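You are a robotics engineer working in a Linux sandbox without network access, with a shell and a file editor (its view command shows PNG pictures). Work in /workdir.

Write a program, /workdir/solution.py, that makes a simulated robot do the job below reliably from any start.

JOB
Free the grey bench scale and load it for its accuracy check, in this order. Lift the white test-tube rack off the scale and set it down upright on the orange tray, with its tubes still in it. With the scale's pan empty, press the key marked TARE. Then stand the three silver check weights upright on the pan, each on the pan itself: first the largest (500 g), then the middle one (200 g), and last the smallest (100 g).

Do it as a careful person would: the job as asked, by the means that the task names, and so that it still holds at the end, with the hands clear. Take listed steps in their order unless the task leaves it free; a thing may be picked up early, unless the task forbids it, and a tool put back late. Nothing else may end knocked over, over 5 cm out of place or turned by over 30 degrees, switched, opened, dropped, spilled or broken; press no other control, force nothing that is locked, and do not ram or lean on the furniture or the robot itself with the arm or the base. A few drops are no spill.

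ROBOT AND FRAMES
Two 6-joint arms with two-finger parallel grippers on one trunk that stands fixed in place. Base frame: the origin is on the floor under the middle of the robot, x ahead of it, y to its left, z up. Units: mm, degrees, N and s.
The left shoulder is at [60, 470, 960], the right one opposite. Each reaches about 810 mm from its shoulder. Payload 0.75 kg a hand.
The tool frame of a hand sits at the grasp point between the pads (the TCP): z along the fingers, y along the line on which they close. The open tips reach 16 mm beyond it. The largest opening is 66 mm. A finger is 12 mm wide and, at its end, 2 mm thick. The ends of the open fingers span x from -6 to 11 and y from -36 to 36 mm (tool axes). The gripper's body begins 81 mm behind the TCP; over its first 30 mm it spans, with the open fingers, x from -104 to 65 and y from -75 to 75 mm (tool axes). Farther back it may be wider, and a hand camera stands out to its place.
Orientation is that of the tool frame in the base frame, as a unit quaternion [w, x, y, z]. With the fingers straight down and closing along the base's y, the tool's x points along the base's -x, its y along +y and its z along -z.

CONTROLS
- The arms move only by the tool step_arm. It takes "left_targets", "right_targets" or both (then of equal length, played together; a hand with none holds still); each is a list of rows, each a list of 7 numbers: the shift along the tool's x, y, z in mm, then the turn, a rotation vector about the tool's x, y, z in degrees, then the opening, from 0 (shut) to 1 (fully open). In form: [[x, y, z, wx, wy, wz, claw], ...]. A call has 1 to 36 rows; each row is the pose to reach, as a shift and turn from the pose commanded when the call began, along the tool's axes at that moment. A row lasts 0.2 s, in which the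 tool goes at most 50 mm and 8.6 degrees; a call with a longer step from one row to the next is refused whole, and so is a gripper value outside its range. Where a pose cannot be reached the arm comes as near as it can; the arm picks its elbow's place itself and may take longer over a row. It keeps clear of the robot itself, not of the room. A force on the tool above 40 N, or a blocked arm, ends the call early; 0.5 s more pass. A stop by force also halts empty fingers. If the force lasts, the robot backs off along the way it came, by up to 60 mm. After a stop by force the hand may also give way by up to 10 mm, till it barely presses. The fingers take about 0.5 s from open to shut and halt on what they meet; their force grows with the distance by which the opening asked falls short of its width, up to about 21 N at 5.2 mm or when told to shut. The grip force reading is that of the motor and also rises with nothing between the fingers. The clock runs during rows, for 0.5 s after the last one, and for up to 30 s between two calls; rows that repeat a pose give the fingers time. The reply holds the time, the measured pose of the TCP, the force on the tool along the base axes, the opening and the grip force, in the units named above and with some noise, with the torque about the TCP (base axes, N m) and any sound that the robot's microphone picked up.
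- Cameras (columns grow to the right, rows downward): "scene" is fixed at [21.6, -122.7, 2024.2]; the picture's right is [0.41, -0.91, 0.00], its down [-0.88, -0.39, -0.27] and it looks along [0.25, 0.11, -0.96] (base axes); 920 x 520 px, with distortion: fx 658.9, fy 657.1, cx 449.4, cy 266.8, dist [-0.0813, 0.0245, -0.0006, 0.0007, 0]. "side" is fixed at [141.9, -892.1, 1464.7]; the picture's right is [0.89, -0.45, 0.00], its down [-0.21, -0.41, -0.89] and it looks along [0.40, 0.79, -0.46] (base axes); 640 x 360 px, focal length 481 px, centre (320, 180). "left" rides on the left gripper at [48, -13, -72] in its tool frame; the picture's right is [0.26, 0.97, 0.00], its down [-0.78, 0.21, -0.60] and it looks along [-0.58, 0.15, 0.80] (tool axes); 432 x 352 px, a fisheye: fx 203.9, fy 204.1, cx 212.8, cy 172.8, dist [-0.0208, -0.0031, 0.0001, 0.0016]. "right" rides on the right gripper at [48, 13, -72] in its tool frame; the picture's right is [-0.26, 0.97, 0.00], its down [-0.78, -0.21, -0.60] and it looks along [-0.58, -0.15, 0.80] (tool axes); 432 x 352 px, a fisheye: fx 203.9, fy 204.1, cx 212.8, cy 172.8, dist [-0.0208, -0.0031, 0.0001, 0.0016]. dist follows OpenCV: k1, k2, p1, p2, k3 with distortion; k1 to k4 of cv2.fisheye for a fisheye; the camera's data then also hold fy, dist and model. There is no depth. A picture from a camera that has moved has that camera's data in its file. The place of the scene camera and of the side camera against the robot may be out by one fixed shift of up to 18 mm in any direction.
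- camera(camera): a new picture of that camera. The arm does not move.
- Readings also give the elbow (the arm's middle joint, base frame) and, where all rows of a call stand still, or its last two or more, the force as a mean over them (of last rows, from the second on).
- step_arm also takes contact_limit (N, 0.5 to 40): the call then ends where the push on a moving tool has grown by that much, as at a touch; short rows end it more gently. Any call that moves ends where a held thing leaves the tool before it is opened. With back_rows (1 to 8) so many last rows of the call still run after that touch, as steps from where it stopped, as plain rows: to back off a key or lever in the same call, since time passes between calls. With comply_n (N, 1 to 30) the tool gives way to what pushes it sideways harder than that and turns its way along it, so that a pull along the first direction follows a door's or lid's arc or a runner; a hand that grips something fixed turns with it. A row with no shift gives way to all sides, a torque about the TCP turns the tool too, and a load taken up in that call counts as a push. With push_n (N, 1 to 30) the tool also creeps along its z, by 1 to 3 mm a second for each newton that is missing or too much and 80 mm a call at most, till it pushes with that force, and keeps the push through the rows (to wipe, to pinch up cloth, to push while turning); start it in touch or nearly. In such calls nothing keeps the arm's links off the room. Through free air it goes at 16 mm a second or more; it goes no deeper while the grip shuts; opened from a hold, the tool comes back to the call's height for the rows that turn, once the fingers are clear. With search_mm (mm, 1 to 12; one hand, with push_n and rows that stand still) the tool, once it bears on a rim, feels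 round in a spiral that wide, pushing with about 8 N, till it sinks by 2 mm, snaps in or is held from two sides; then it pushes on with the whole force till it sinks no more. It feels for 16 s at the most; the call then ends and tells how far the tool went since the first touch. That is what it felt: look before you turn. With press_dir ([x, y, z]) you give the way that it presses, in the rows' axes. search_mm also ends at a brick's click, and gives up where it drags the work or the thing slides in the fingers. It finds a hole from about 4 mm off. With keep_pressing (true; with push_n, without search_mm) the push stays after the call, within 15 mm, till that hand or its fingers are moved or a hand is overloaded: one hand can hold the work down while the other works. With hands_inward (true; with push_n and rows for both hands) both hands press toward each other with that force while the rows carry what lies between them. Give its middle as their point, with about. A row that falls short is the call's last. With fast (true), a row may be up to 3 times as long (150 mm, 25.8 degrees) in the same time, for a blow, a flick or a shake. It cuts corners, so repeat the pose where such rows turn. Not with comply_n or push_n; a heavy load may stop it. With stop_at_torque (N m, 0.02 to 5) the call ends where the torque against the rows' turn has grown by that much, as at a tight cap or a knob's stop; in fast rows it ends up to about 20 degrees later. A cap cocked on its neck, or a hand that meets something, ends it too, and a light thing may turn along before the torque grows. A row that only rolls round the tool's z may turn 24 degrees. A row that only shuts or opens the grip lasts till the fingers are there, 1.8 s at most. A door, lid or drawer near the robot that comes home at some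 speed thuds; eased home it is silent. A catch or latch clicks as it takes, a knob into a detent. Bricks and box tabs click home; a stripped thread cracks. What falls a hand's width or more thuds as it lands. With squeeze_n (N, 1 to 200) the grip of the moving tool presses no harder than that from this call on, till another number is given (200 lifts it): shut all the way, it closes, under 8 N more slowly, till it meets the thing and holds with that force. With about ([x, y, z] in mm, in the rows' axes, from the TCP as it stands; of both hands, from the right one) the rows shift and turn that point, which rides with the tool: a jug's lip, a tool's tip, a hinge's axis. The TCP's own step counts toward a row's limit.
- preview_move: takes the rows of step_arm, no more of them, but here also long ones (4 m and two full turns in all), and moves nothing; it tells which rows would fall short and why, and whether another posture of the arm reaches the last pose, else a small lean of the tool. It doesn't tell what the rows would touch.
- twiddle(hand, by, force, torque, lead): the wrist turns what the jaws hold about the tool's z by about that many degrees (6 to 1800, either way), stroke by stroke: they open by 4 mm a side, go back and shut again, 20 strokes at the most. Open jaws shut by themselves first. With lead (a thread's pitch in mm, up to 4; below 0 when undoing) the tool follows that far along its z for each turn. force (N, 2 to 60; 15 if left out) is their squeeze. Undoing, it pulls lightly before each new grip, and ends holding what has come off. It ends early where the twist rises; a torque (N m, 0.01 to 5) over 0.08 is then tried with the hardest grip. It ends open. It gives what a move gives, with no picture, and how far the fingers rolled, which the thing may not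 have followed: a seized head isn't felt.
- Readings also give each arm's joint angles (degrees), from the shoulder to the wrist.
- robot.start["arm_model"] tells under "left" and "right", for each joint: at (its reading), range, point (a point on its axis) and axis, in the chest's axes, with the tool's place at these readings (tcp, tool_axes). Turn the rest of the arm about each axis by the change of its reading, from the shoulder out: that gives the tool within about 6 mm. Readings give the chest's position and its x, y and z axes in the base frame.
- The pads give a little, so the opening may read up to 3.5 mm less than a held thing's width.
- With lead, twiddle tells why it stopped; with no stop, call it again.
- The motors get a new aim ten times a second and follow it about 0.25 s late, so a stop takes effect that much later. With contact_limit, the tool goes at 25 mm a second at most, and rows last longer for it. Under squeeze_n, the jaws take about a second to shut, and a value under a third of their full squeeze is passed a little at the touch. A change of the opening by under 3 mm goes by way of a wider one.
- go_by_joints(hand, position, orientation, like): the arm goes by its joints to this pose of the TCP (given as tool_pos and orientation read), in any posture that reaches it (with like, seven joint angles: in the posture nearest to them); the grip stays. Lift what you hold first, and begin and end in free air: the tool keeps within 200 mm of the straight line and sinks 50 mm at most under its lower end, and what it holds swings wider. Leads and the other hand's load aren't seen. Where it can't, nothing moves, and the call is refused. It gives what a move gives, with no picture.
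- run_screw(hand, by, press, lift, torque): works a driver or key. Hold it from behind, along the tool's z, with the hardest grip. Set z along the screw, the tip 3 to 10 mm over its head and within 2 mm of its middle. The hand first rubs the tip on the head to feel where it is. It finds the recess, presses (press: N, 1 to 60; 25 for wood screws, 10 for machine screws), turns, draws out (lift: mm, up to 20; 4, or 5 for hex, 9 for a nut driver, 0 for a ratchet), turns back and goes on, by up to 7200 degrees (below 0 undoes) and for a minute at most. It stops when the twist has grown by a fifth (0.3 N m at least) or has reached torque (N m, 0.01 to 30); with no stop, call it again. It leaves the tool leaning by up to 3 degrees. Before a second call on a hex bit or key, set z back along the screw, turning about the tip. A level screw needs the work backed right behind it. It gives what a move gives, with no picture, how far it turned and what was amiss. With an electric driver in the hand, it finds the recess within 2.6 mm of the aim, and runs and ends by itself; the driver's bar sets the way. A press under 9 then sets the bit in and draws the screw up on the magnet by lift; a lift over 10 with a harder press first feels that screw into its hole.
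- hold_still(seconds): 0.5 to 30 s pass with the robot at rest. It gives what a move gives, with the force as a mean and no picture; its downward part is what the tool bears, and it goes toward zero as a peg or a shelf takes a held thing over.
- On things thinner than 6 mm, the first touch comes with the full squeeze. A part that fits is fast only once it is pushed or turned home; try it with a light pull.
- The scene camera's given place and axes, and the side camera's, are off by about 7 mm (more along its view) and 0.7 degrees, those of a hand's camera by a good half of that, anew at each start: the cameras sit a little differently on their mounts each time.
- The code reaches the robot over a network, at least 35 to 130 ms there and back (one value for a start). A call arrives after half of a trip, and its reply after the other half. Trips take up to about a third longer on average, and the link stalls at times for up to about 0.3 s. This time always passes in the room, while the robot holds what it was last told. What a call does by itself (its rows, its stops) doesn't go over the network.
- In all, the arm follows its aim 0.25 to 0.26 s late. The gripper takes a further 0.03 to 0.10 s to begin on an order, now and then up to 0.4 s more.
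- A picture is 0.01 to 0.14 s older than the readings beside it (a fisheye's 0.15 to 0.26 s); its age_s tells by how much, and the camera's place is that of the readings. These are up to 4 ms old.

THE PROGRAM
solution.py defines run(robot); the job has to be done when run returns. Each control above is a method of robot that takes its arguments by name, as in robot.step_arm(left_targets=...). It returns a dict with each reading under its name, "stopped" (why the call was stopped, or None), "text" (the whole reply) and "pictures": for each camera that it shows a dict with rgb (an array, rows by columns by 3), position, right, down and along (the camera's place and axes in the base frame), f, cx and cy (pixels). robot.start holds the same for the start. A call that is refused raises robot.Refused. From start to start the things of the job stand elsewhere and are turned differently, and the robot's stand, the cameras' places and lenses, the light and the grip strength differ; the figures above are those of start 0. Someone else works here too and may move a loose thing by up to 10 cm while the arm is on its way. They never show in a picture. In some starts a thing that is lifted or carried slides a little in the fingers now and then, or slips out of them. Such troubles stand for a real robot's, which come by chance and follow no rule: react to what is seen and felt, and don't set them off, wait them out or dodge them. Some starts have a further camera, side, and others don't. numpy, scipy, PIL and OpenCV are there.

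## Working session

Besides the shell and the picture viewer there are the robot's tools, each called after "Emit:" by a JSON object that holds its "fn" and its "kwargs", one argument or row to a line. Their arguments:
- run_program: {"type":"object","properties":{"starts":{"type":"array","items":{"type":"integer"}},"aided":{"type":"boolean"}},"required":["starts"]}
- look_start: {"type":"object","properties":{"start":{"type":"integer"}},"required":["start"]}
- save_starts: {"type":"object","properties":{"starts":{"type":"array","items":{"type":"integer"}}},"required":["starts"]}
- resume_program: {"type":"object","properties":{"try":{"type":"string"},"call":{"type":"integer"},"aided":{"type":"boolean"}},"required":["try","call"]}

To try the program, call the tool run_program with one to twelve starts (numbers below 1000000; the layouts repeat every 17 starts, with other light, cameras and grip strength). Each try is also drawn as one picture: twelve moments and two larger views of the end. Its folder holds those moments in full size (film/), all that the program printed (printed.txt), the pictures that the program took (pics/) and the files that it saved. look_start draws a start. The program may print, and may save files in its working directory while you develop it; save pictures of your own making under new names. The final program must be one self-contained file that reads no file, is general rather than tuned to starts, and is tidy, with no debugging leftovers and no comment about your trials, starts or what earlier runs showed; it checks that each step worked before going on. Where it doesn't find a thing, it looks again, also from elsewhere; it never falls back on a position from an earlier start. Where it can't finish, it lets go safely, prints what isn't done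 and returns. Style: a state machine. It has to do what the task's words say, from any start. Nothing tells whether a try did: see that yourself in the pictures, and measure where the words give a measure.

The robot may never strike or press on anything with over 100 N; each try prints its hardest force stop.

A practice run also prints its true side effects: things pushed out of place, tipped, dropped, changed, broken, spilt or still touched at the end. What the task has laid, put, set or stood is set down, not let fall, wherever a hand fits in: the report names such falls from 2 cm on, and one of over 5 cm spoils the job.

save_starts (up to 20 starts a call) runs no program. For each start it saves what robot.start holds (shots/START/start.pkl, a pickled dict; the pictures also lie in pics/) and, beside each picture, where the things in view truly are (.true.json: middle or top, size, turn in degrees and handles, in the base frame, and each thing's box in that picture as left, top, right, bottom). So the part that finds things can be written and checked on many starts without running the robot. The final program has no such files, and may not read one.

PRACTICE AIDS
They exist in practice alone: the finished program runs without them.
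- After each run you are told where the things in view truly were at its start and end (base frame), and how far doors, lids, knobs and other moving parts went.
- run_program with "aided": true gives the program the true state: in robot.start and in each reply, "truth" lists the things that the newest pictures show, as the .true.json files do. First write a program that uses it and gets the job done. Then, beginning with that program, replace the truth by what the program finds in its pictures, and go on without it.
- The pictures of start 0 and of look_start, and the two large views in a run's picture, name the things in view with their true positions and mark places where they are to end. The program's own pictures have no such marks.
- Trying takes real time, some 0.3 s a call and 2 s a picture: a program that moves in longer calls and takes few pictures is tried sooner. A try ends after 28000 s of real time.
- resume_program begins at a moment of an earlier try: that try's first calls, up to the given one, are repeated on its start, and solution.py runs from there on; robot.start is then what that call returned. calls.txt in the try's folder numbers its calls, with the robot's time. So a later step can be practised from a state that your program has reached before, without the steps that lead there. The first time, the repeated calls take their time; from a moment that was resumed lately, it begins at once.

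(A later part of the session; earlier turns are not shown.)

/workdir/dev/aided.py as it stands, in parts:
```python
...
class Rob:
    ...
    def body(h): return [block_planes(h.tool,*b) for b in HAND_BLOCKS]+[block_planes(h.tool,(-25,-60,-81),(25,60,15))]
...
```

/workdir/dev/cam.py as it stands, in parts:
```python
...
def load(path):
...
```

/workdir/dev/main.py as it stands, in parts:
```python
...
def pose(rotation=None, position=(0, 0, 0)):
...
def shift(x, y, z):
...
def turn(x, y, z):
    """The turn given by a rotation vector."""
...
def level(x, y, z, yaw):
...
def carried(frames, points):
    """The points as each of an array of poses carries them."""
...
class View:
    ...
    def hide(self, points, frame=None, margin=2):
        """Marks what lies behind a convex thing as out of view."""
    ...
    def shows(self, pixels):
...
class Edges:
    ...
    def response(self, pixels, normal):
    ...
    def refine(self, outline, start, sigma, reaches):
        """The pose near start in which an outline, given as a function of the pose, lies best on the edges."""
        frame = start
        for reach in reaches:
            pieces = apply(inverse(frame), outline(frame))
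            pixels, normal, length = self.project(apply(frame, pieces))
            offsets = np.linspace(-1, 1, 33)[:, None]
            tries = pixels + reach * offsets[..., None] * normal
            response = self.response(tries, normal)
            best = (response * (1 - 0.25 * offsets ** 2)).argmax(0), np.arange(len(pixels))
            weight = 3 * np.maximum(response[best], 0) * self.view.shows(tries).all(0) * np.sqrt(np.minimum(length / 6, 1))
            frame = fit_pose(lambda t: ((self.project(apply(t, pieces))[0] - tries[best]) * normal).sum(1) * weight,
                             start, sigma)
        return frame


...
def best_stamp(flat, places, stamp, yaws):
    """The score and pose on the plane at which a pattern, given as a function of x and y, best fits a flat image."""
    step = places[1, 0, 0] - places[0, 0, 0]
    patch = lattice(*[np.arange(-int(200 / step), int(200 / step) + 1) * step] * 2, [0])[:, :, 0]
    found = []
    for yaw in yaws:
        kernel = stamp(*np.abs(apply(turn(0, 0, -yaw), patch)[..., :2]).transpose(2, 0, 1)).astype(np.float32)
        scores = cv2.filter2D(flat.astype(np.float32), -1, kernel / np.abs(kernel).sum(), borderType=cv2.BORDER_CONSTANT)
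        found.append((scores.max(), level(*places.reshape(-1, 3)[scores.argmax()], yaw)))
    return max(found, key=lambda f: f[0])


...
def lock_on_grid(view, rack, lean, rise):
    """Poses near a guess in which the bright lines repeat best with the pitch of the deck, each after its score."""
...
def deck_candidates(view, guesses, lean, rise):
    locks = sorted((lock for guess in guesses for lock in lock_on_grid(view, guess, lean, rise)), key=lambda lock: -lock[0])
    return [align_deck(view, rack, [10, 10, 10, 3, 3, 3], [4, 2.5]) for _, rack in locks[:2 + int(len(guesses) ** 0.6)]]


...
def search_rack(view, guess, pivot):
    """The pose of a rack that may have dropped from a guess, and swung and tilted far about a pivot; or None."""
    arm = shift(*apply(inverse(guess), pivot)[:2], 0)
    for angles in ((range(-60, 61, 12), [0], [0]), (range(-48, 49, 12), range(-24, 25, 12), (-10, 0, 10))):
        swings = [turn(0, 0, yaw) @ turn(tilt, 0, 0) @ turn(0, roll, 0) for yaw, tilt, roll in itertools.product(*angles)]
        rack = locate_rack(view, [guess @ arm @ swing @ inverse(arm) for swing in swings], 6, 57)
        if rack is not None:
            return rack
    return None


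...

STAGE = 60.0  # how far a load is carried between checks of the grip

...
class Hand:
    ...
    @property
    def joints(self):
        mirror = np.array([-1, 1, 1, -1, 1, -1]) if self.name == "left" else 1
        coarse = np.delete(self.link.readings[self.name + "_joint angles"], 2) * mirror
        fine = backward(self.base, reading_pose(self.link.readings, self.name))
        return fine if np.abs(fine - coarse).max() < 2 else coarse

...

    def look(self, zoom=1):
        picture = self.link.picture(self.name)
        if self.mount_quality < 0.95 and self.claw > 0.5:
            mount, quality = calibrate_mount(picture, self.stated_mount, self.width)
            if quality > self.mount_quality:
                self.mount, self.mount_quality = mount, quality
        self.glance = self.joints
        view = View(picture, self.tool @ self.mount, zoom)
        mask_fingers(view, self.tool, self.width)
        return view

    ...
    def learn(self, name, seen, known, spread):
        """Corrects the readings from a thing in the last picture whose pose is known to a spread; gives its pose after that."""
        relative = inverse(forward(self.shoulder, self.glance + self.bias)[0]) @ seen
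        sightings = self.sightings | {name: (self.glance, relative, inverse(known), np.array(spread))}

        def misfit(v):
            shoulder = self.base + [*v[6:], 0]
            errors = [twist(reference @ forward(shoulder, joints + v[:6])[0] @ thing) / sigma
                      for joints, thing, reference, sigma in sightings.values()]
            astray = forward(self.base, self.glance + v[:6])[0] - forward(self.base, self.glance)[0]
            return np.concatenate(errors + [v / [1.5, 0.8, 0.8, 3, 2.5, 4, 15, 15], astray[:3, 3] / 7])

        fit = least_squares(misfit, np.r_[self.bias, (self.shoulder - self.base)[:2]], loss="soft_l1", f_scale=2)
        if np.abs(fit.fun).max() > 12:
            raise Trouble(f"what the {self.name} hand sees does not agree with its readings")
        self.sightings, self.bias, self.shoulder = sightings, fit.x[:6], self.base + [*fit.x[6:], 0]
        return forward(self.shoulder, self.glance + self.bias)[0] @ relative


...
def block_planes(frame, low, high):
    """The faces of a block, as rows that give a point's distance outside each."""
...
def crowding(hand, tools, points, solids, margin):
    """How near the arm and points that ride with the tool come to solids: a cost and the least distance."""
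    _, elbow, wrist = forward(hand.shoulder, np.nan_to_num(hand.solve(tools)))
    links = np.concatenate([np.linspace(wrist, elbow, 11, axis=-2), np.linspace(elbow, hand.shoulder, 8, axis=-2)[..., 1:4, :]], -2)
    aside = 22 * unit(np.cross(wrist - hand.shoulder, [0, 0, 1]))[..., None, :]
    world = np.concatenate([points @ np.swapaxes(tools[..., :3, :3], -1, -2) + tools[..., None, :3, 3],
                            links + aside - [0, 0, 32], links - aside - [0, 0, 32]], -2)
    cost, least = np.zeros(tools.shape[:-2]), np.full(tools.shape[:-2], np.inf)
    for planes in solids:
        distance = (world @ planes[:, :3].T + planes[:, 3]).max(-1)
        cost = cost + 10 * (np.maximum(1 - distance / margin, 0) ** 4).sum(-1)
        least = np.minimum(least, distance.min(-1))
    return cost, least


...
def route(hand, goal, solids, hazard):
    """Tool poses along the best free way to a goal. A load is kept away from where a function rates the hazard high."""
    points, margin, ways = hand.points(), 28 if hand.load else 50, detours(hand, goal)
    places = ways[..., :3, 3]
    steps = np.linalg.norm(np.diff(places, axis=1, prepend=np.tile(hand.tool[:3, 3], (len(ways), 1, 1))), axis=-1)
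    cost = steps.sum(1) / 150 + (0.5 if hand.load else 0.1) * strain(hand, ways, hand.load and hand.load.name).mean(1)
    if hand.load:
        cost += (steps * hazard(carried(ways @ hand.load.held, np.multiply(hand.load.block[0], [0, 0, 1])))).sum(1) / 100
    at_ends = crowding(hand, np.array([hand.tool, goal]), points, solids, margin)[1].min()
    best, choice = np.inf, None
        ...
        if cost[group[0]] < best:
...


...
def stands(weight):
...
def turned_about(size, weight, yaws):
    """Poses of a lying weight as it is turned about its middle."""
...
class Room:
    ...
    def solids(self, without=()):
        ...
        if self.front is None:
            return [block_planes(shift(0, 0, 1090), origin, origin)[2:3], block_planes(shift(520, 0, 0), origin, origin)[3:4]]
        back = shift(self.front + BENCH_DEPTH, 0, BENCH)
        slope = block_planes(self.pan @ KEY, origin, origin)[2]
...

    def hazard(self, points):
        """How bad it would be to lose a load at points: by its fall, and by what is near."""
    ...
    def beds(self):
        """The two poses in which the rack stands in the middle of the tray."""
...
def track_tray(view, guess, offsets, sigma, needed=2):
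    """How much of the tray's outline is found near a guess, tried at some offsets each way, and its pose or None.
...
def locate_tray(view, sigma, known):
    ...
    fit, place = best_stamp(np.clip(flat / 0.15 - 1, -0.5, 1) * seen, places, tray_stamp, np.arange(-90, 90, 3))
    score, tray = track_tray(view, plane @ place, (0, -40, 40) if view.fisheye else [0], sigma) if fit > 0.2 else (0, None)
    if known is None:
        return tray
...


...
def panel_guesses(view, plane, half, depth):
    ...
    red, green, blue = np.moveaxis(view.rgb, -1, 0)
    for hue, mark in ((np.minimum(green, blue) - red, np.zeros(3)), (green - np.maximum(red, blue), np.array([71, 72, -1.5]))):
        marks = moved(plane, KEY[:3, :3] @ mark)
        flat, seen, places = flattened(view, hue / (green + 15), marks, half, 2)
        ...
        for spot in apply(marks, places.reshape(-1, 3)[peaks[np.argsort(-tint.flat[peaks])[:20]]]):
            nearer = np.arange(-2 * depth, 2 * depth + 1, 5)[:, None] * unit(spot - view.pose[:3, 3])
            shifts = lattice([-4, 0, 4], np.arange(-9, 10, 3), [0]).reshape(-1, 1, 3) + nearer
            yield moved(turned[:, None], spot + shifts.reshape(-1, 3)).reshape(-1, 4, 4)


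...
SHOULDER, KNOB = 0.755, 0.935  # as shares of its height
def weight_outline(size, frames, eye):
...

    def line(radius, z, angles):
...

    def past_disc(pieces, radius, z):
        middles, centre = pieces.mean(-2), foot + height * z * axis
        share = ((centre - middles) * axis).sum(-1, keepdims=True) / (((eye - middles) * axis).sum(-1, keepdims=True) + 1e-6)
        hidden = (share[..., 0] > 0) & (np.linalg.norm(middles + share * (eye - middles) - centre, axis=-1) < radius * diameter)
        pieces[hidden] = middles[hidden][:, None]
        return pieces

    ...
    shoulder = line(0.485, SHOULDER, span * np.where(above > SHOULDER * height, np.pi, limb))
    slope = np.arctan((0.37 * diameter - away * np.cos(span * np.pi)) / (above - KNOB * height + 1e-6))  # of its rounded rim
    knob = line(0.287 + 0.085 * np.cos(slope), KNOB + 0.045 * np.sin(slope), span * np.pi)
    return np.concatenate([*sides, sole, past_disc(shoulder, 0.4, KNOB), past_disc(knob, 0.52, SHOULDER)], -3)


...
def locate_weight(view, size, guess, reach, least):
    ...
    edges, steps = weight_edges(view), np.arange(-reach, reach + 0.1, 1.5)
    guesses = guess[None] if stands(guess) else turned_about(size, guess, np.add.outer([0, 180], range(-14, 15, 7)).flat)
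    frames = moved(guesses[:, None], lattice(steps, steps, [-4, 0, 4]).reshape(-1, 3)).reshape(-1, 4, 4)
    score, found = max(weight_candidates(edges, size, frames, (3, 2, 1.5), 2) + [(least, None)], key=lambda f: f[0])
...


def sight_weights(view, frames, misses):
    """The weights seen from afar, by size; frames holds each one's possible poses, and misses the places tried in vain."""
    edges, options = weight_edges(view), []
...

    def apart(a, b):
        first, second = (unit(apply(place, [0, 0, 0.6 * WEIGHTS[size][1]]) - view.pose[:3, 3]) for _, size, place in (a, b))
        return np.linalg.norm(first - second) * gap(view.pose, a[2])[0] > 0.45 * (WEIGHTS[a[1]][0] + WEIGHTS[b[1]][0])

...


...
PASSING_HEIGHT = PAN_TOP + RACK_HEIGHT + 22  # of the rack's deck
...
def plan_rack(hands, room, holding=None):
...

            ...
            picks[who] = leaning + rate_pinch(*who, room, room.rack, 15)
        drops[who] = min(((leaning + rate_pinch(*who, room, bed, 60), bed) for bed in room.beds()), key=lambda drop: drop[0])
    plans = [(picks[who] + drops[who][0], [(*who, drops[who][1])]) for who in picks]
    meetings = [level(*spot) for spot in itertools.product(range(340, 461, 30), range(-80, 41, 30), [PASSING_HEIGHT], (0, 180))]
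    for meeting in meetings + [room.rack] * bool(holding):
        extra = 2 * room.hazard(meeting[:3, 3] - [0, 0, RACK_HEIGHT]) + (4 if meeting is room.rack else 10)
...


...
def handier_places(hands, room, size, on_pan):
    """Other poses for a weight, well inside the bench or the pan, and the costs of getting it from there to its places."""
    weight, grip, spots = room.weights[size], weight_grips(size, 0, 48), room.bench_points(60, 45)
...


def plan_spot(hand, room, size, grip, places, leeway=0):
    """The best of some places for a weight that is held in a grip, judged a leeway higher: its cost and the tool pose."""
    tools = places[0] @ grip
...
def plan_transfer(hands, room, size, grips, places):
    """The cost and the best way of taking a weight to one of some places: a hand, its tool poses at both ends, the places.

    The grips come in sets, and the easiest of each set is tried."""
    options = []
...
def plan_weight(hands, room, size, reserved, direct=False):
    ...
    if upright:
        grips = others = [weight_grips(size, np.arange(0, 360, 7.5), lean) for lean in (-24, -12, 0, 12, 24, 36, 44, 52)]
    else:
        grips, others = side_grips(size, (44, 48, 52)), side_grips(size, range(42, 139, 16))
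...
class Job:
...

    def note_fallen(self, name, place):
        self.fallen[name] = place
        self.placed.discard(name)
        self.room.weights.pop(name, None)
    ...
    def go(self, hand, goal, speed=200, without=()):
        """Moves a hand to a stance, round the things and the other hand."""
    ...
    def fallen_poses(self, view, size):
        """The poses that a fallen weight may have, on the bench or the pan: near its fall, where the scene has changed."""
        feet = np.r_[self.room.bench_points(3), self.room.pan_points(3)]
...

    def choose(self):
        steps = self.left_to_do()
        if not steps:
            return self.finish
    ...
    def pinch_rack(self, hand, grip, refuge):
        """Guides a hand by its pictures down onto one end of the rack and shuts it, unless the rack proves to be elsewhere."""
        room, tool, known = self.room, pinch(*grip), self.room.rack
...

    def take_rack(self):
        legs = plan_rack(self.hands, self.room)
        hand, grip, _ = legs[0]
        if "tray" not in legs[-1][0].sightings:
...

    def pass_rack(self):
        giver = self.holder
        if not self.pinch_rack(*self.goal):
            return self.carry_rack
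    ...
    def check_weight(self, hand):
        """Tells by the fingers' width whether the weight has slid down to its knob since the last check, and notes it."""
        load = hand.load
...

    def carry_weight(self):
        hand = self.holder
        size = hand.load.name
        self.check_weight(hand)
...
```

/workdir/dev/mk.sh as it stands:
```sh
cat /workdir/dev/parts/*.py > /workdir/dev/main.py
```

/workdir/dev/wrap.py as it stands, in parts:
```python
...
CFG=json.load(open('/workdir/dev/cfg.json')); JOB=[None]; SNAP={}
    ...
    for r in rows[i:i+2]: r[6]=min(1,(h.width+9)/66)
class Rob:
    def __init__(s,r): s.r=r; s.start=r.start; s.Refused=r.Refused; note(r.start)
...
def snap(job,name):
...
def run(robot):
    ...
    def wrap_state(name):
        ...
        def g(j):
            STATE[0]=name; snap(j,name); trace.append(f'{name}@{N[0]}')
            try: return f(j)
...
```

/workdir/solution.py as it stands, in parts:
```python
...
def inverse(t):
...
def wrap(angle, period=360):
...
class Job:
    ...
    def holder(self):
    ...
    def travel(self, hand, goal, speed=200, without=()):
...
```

```bash
cd /workdir/dev; cp main.py /tmp/before.py; cat > /tmp/tidy.py <<'EOF'
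import glob
def sub(a,b):
    hit=[p for p in glob.glob('/workdir/dev/parts/*.py') if a in open(p).read()]
    assert len(hit)==1,(a,hit)
    s=open(hit[0]).read(); assert s.count(a)==1,a
    open(hit[0],'w').write(s.replace(a,b))
sub('''            weight = 3 * np.maximum(response[best], 0) * self.view.shows(tries).all(0) * np.sqrt(np.minimum(length / 6, 1))
''','''            weight = (3 * np.maximum(response[best], 0) * self.view.shows(tries).all(0)
                      * np.sqrt(np.minimum(length / 6, 1)))
''')
sub('''-1, kernel / np.abs(kernel).sum(), borderType=cv2.BORDER_CONSTANT)''','''-1, kernel / np.abs(kernel).sum(),
                              borderType=cv2.BORDER_CONSTANT)''')
sub('''lock_on_grid(view, guess, lean, rise)), key=lambda lock: -lock[0])''','''lock_on_grid(view, guess, lean, rise)),
                   key=lambda lock: -lock[0])''')
sub('''turn(0, roll, 0) for yaw, tilt, roll in itertools.product(*angles)]''','''turn(0, roll, 0)
                  for yaw, tilt, roll in itertools.product(*angles)]''')
sub('''"""Corrects the readings from a thing in the last picture whose pose is known to a spread; gives its pose after that."""''',
'''"""Corrects the readings from a thing in the last picture, known to a spread; gives its pose after that."""''')
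sub('''11, axis=-2), np.linspace(elbow, hand.shoulder''','''11, axis=-2),
                            np.linspace(elbow, hand.shoulder''')
sub('''        cost += (steps * hazard(carried(ways @ hand.load.held, np.multiply(hand.load.block[0], [0, 0, 1])))).sum(1) / 100
''','''        bottoms = carried(ways @ hand.load.held, np.multiply(hand.load.block[0], [0, 0, 1]))
        cost += (steps * hazard(bottoms)).sum(1) / 100
''')
sub('''origin, origin)[2:3], block_planes(shift(520, 0, 0), origin, origin)[3:4]]''','''origin, origin)[2:3],
                    block_planes(shift(520, 0, 0), origin, origin)[3:4]]''')
sub('''    score, tray = track_tray(view, plane @ place, (0, -40, 40) if view.fisheye else [0], sigma) if fit > 0.2 else (0, None)
''','''    offsets = (0, -40, 40) if view.fisheye else [0]
    score, tray = track_tray(view, plane @ place, offsets, sigma) if fit > 0.2 else (0, None)
''')
sub('''np.zeros(3)), (green - np.maximum(red, blue)''','''np.zeros(3)),
                      (green - np.maximum(red, blue)''')
sub('''        share = ((centre - middles) * axis).sum(-1, keepdims=True) / (((eye - middles) * axis).sum(-1, keepdims=True) + 1e-6)
        hidden = (share[..., 0] > 0) & (np.linalg.norm(middles + share * (eye - middles) - centre, axis=-1) < radius * diameter)
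''','''        ray = eye - middles
        share = ((centre - middles) * axis).sum(-1, keepdims=True) / ((ray * axis).sum(-1, keepdims=True) + 1e-6)
        hidden = (share[..., 0] > 0) & (np.linalg.norm(middles + share * ray - centre, axis=-1) < radius * diameter)
''')
sub('''    def past_disc(pieces, radius, z):
''','''    def past_disc(pieces, radius, z):
        """Line pieces, less those that a disc across the axis hides."""
''')
sub('''    slope = np.arctan((0.37 * diameter - away * np.cos(span * np.pi)) / (above - KNOB * height + 1e-6))  # of its rounded rim
    knob = line(0.287 + 0.085 * np.cos(slope), KNOB + 0.045 * np.sin(slope), span * np.pi)
''','''    slope = np.arctan((0.37 * diameter - away * np.cos(span * np.pi)) / (above - KNOB * height + 1e-6))
    knob = line(0.287 + 0.085 * np.cos(slope), KNOB + 0.045 * np.sin(slope), span * np.pi)  # on its rounded rim
''')
sub('''    guesses = guess[None] if stands(guess) else turned_about(size, guess, np.add.outer([0, 180], range(-14, 15, 7)).flat)
''','''    yaws = np.add.outer([0, 180], range(-14, 15, 7)).flat
    guesses = guess[None] if stands(guess) else turned_about(size, guess, yaws)
''')
sub('''"""The weights seen from afar, by size; frames holds each one's possible poses, and misses the places tried in vain."""''',
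'''"""The weights seen from afar, by size; frames holds their possible poses, misses the places tried in vain."""''')
sub('''- view.pose[:3, 3]) for _, size, place in (a, b))''','''- view.pose[:3, 3])
                         for _, size, place in (a, b))''')
sub('''for bed in room.beds()), key=lambda drop: drop[0])''','''for bed in room.beds()),
                         key=lambda drop: drop[0])''')
sub('''    meetings = [level(*spot) for spot in itertools.product(range(340, 461, 30), range(-80, 41, 30), [PASSING_HEIGHT], (0, 180))]
''','''    spots = itertools.product(range(340, 461, 30), range(-80, 41, 30), [PASSING_HEIGHT], (0, 180))
    meetings = [level(*spot) for spot in spots]
''')
sub('''"""Other poses for a weight, well inside the bench or the pan, and the costs of getting it from there to its places."""''',
'''"""Other poses for a weight, well inside the bench or the pan, and the costs of going on from them."""''')
sub('''"""The best of some places for a weight that is held in a grip, judged a leeway higher: its cost and the tool pose."""''',
'''"""The best of some places for a weight held in a grip, judged a leeway higher: its cost and the tool pose."""''')
sub('''"""The cost and the best way of taking a weight to one of some places: a hand, its tool poses at both ends, the places.

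    The grips come in sets, and the easiest of each set is tried."""''',
'''"""The cost and the best way of taking a weight to one of some places.

    A way is a hand, its tool poses at both ends, and the places. The easiest of each set of grips is tried."""''')
sub('''np.arange(0, 360, 7.5), lean) for lean in (-24, -12, 0, 12, 24, 36, 44, 52)]''','''np.arange(0, 360, 7.5), lean)
                          for lean in (-24, -12, 0, 12, 24, 36, 44, 52)]''')
sub('''"""The poses that a fallen weight may have, on the bench or the pan: near its fall, where the scene has changed."""''',
'''"""The poses that a fallen weight may have: on the bench or the pan nearby, where the scene has changed."""''')
sub('''"""Guides a hand by its pictures down onto one end of the rack and shuts it, unless the rack proves to be elsewhere."""''',
'''"""Guides a hand by its pictures onto one end of the rack and shuts it; False if the rack is elsewhere."""''')
sub('''"""Tells by the fingers' width whether the weight has slid down to its knob since the last check, and notes it."""''',
'''"""Tells by the fingers' width whether the weight has newly slid down to its knob, and notes it."""''')
sub('''    def choose(self):
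''','''    def choose(self):
        """Goes to the first step that is not done."""
''')
sub('''    def take_rack(self):
''','''    def take_rack(self):
        """Has the hands that will move the rack learn their errors, then pinches one of its ends and lifts it."""
''')
sub('''    def pass_rack(self):
''','''    def pass_rack(self):
        """Has the other hand pinch the free end of the rack before the first lets go."""
''')
sub('''    def carry_weight(self):
''','''    def carry_weight(self):
        """Takes the weight to just over the best of its places."""
''')
sub('''    def look(self, zoom=1):
''','''    def look(self, zoom=1):
        """A new view from the hand's camera, less what its fingers hide."""
''')
sub('''    def joints(self):
''','''    def joints(self):
        """The joint readings, refined by the finer reading of the tool's pose."""
''')
sub('''    def note_fallen(self, name, place):
''','''    def note_fallen(self, name, place):
        """Forgets where a thing is, except that it was last near a place."""
''')
sub('''STAGE = 60.0  # how far''','''# ---------------------------------------------------------------- moving a hand

STAGE = 60.0  # how far''')
EOF
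python /tmp/tidy.py && cd .. && sh dev/mk.sh && python - <<'EOF'
import ast,difflib
def norm(p):
    t=ast.parse(open(p).read())
    for n in ast.walk(t):
        if isinstance(n,(ast.FunctionDef,ast.ClassDef,ast.Module)) and ast.get_docstring(n): n.body=n.body[1:]
    return ast.unparse(t).split('\n')
for l in difflib.unified_diff(norm('/tmp/before.py'),norm('/workdir/dev/main.py'),n=0,lineterm=''):
    if l[0]!='@': print(l[:150])
L=open('/workdir/dev/main.py').read().split('\n'); print(len(L),max(map(len,L)))
EOF
grep -n -B3 -A3 "moving a hand" dev/main.py
```

```text
--- 
+++ 
-        cost += (steps * hazard(carried(ways @ hand.load.held, np.multiply(hand.load.block[0], [0, 0, 1])))).sum(1) / 100
+        bottoms = carried(ways @ hand.load.held, np.multiply(hand.load.block[0], [0, 0, 1]))
+        cost += (steps * hazard(bottoms)).sum(1) / 100
-    score, tray = track_tray(view, plane @ place, (0, -40, 40) if view.fisheye else [0], sigma) if fit > 0.2 else (0, None)
+    offsets = (0, -40, 40) if view.fisheye else [0]
+    score, tray = track_tray(view, plane @ place, offsets, sigma) if fit > 0.2 else (0, None)
-        share = ((centre - middles) * axis).sum(-1, keepdims=True) / (((eye - middles) * axis).sum(-1, keepdims=True) + 1e-06)
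-        hidden = (share[..., 0] > 0) & (np.linalg.norm(middles + share * (eye - middles) - centre, axis=-1) < radius * diameter)
+        ray = eye - middles
+        share = ((centre - middles) * axis).sum(-1, keepdims=True) / ((ray * axis).sum(-1, keepdims=True) + 1e-06)
+        hidden = (share[..., 0] > 0) & (np.linalg.norm(middles + share * ray - centre, axis=-1) < radius * diameter)
-    guesses = guess[None] if stands(guess) else turned_about(size, guess, np.add.outer([0, 180], range(-14, 15, 7)).flat)
+    yaws = np.add.outer([0, 180], range(-14, 15, 7)).flat
+    guesses = guess[None] if stands(guess) else turned_about(size, guess, yaws)
-    meetings = [level(*spot) for spot in itertools.product(range(340, 461, 30), range(-80, 41, 30), [PASSING_HEIGHT], (0, 180))]
+    spots = itertools.product(range(340, 461, 30), range(-80, 41, 30), [PASSING_HEIGHT], (0, 180))
+    meetings = [level(*spot) for spot in spots]
1971 120
515-    return pose(Rotation.from_quat([x, y, z, w]).as_matrix(), reply[name + "_tool_pos"])
516-
517-
518:# ---------------------------------------------------------------- moving a hand
519-
520-STAGE = 60.0  # how far a load is carried between checks of the grip
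521-
```

```bash
cd /workdir; python - <<'EOF'
s=open('dev/wrap.py').read()
s=s.replace("""            STATE[0]=name; snap(j,name);""","""            misplace(j,name,robot)
            STATE[0]=name; snap(j,name);""")
s=s.replace("class Rob:","""def misplace(job,state,robot):
    \"\"\"dev only: spoils what the job believes of the tray or the rack, as if it had been moved\"\"\"
    rng=np.random.default_rng(int(abs(sum(robot.start['left_joint angles'])+sum(robot.start['right_tool_pos']))*100))
    todo=CFG.get('shift')
    if not todo: return
    thing,when,dist=todo[rng.integers(len(todo))]
    if when!=state: return
    a=rng.uniform(0,6.3); d=dist*rng.uniform(.5,1); yaw=rng.uniform(-15,15); del CFG['shift']
    print('  misplace',thing,when,round(d*np.cos(a)),round(d*np.sin(a)),round(yaw))
    old=getattr(job.room,thing); new=shift(d*np.cos(a),d*np.sin(a),0)@old@turn(0,0,yaw); setattr(job.room,thing,new)
    if thing=='tray' and when=='set_rack':
        job.goal=(*job.goal[:2],new@inverse(old)@job.goal[2])
        job.travel(job.holder,shift(0,0,45)@job.goal[2]@inverse(job.holder.load.held),100)
class Rob:""",1)
open('dev/wrap.py','w').write(s)
EOF
cp dev/solution_wrap.py solution.py; cat solution.py; cat dev/cfg.json
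```

```text
import sys
sys.path.insert(0, "/workdir/dev")
from wrap import run
{}
```

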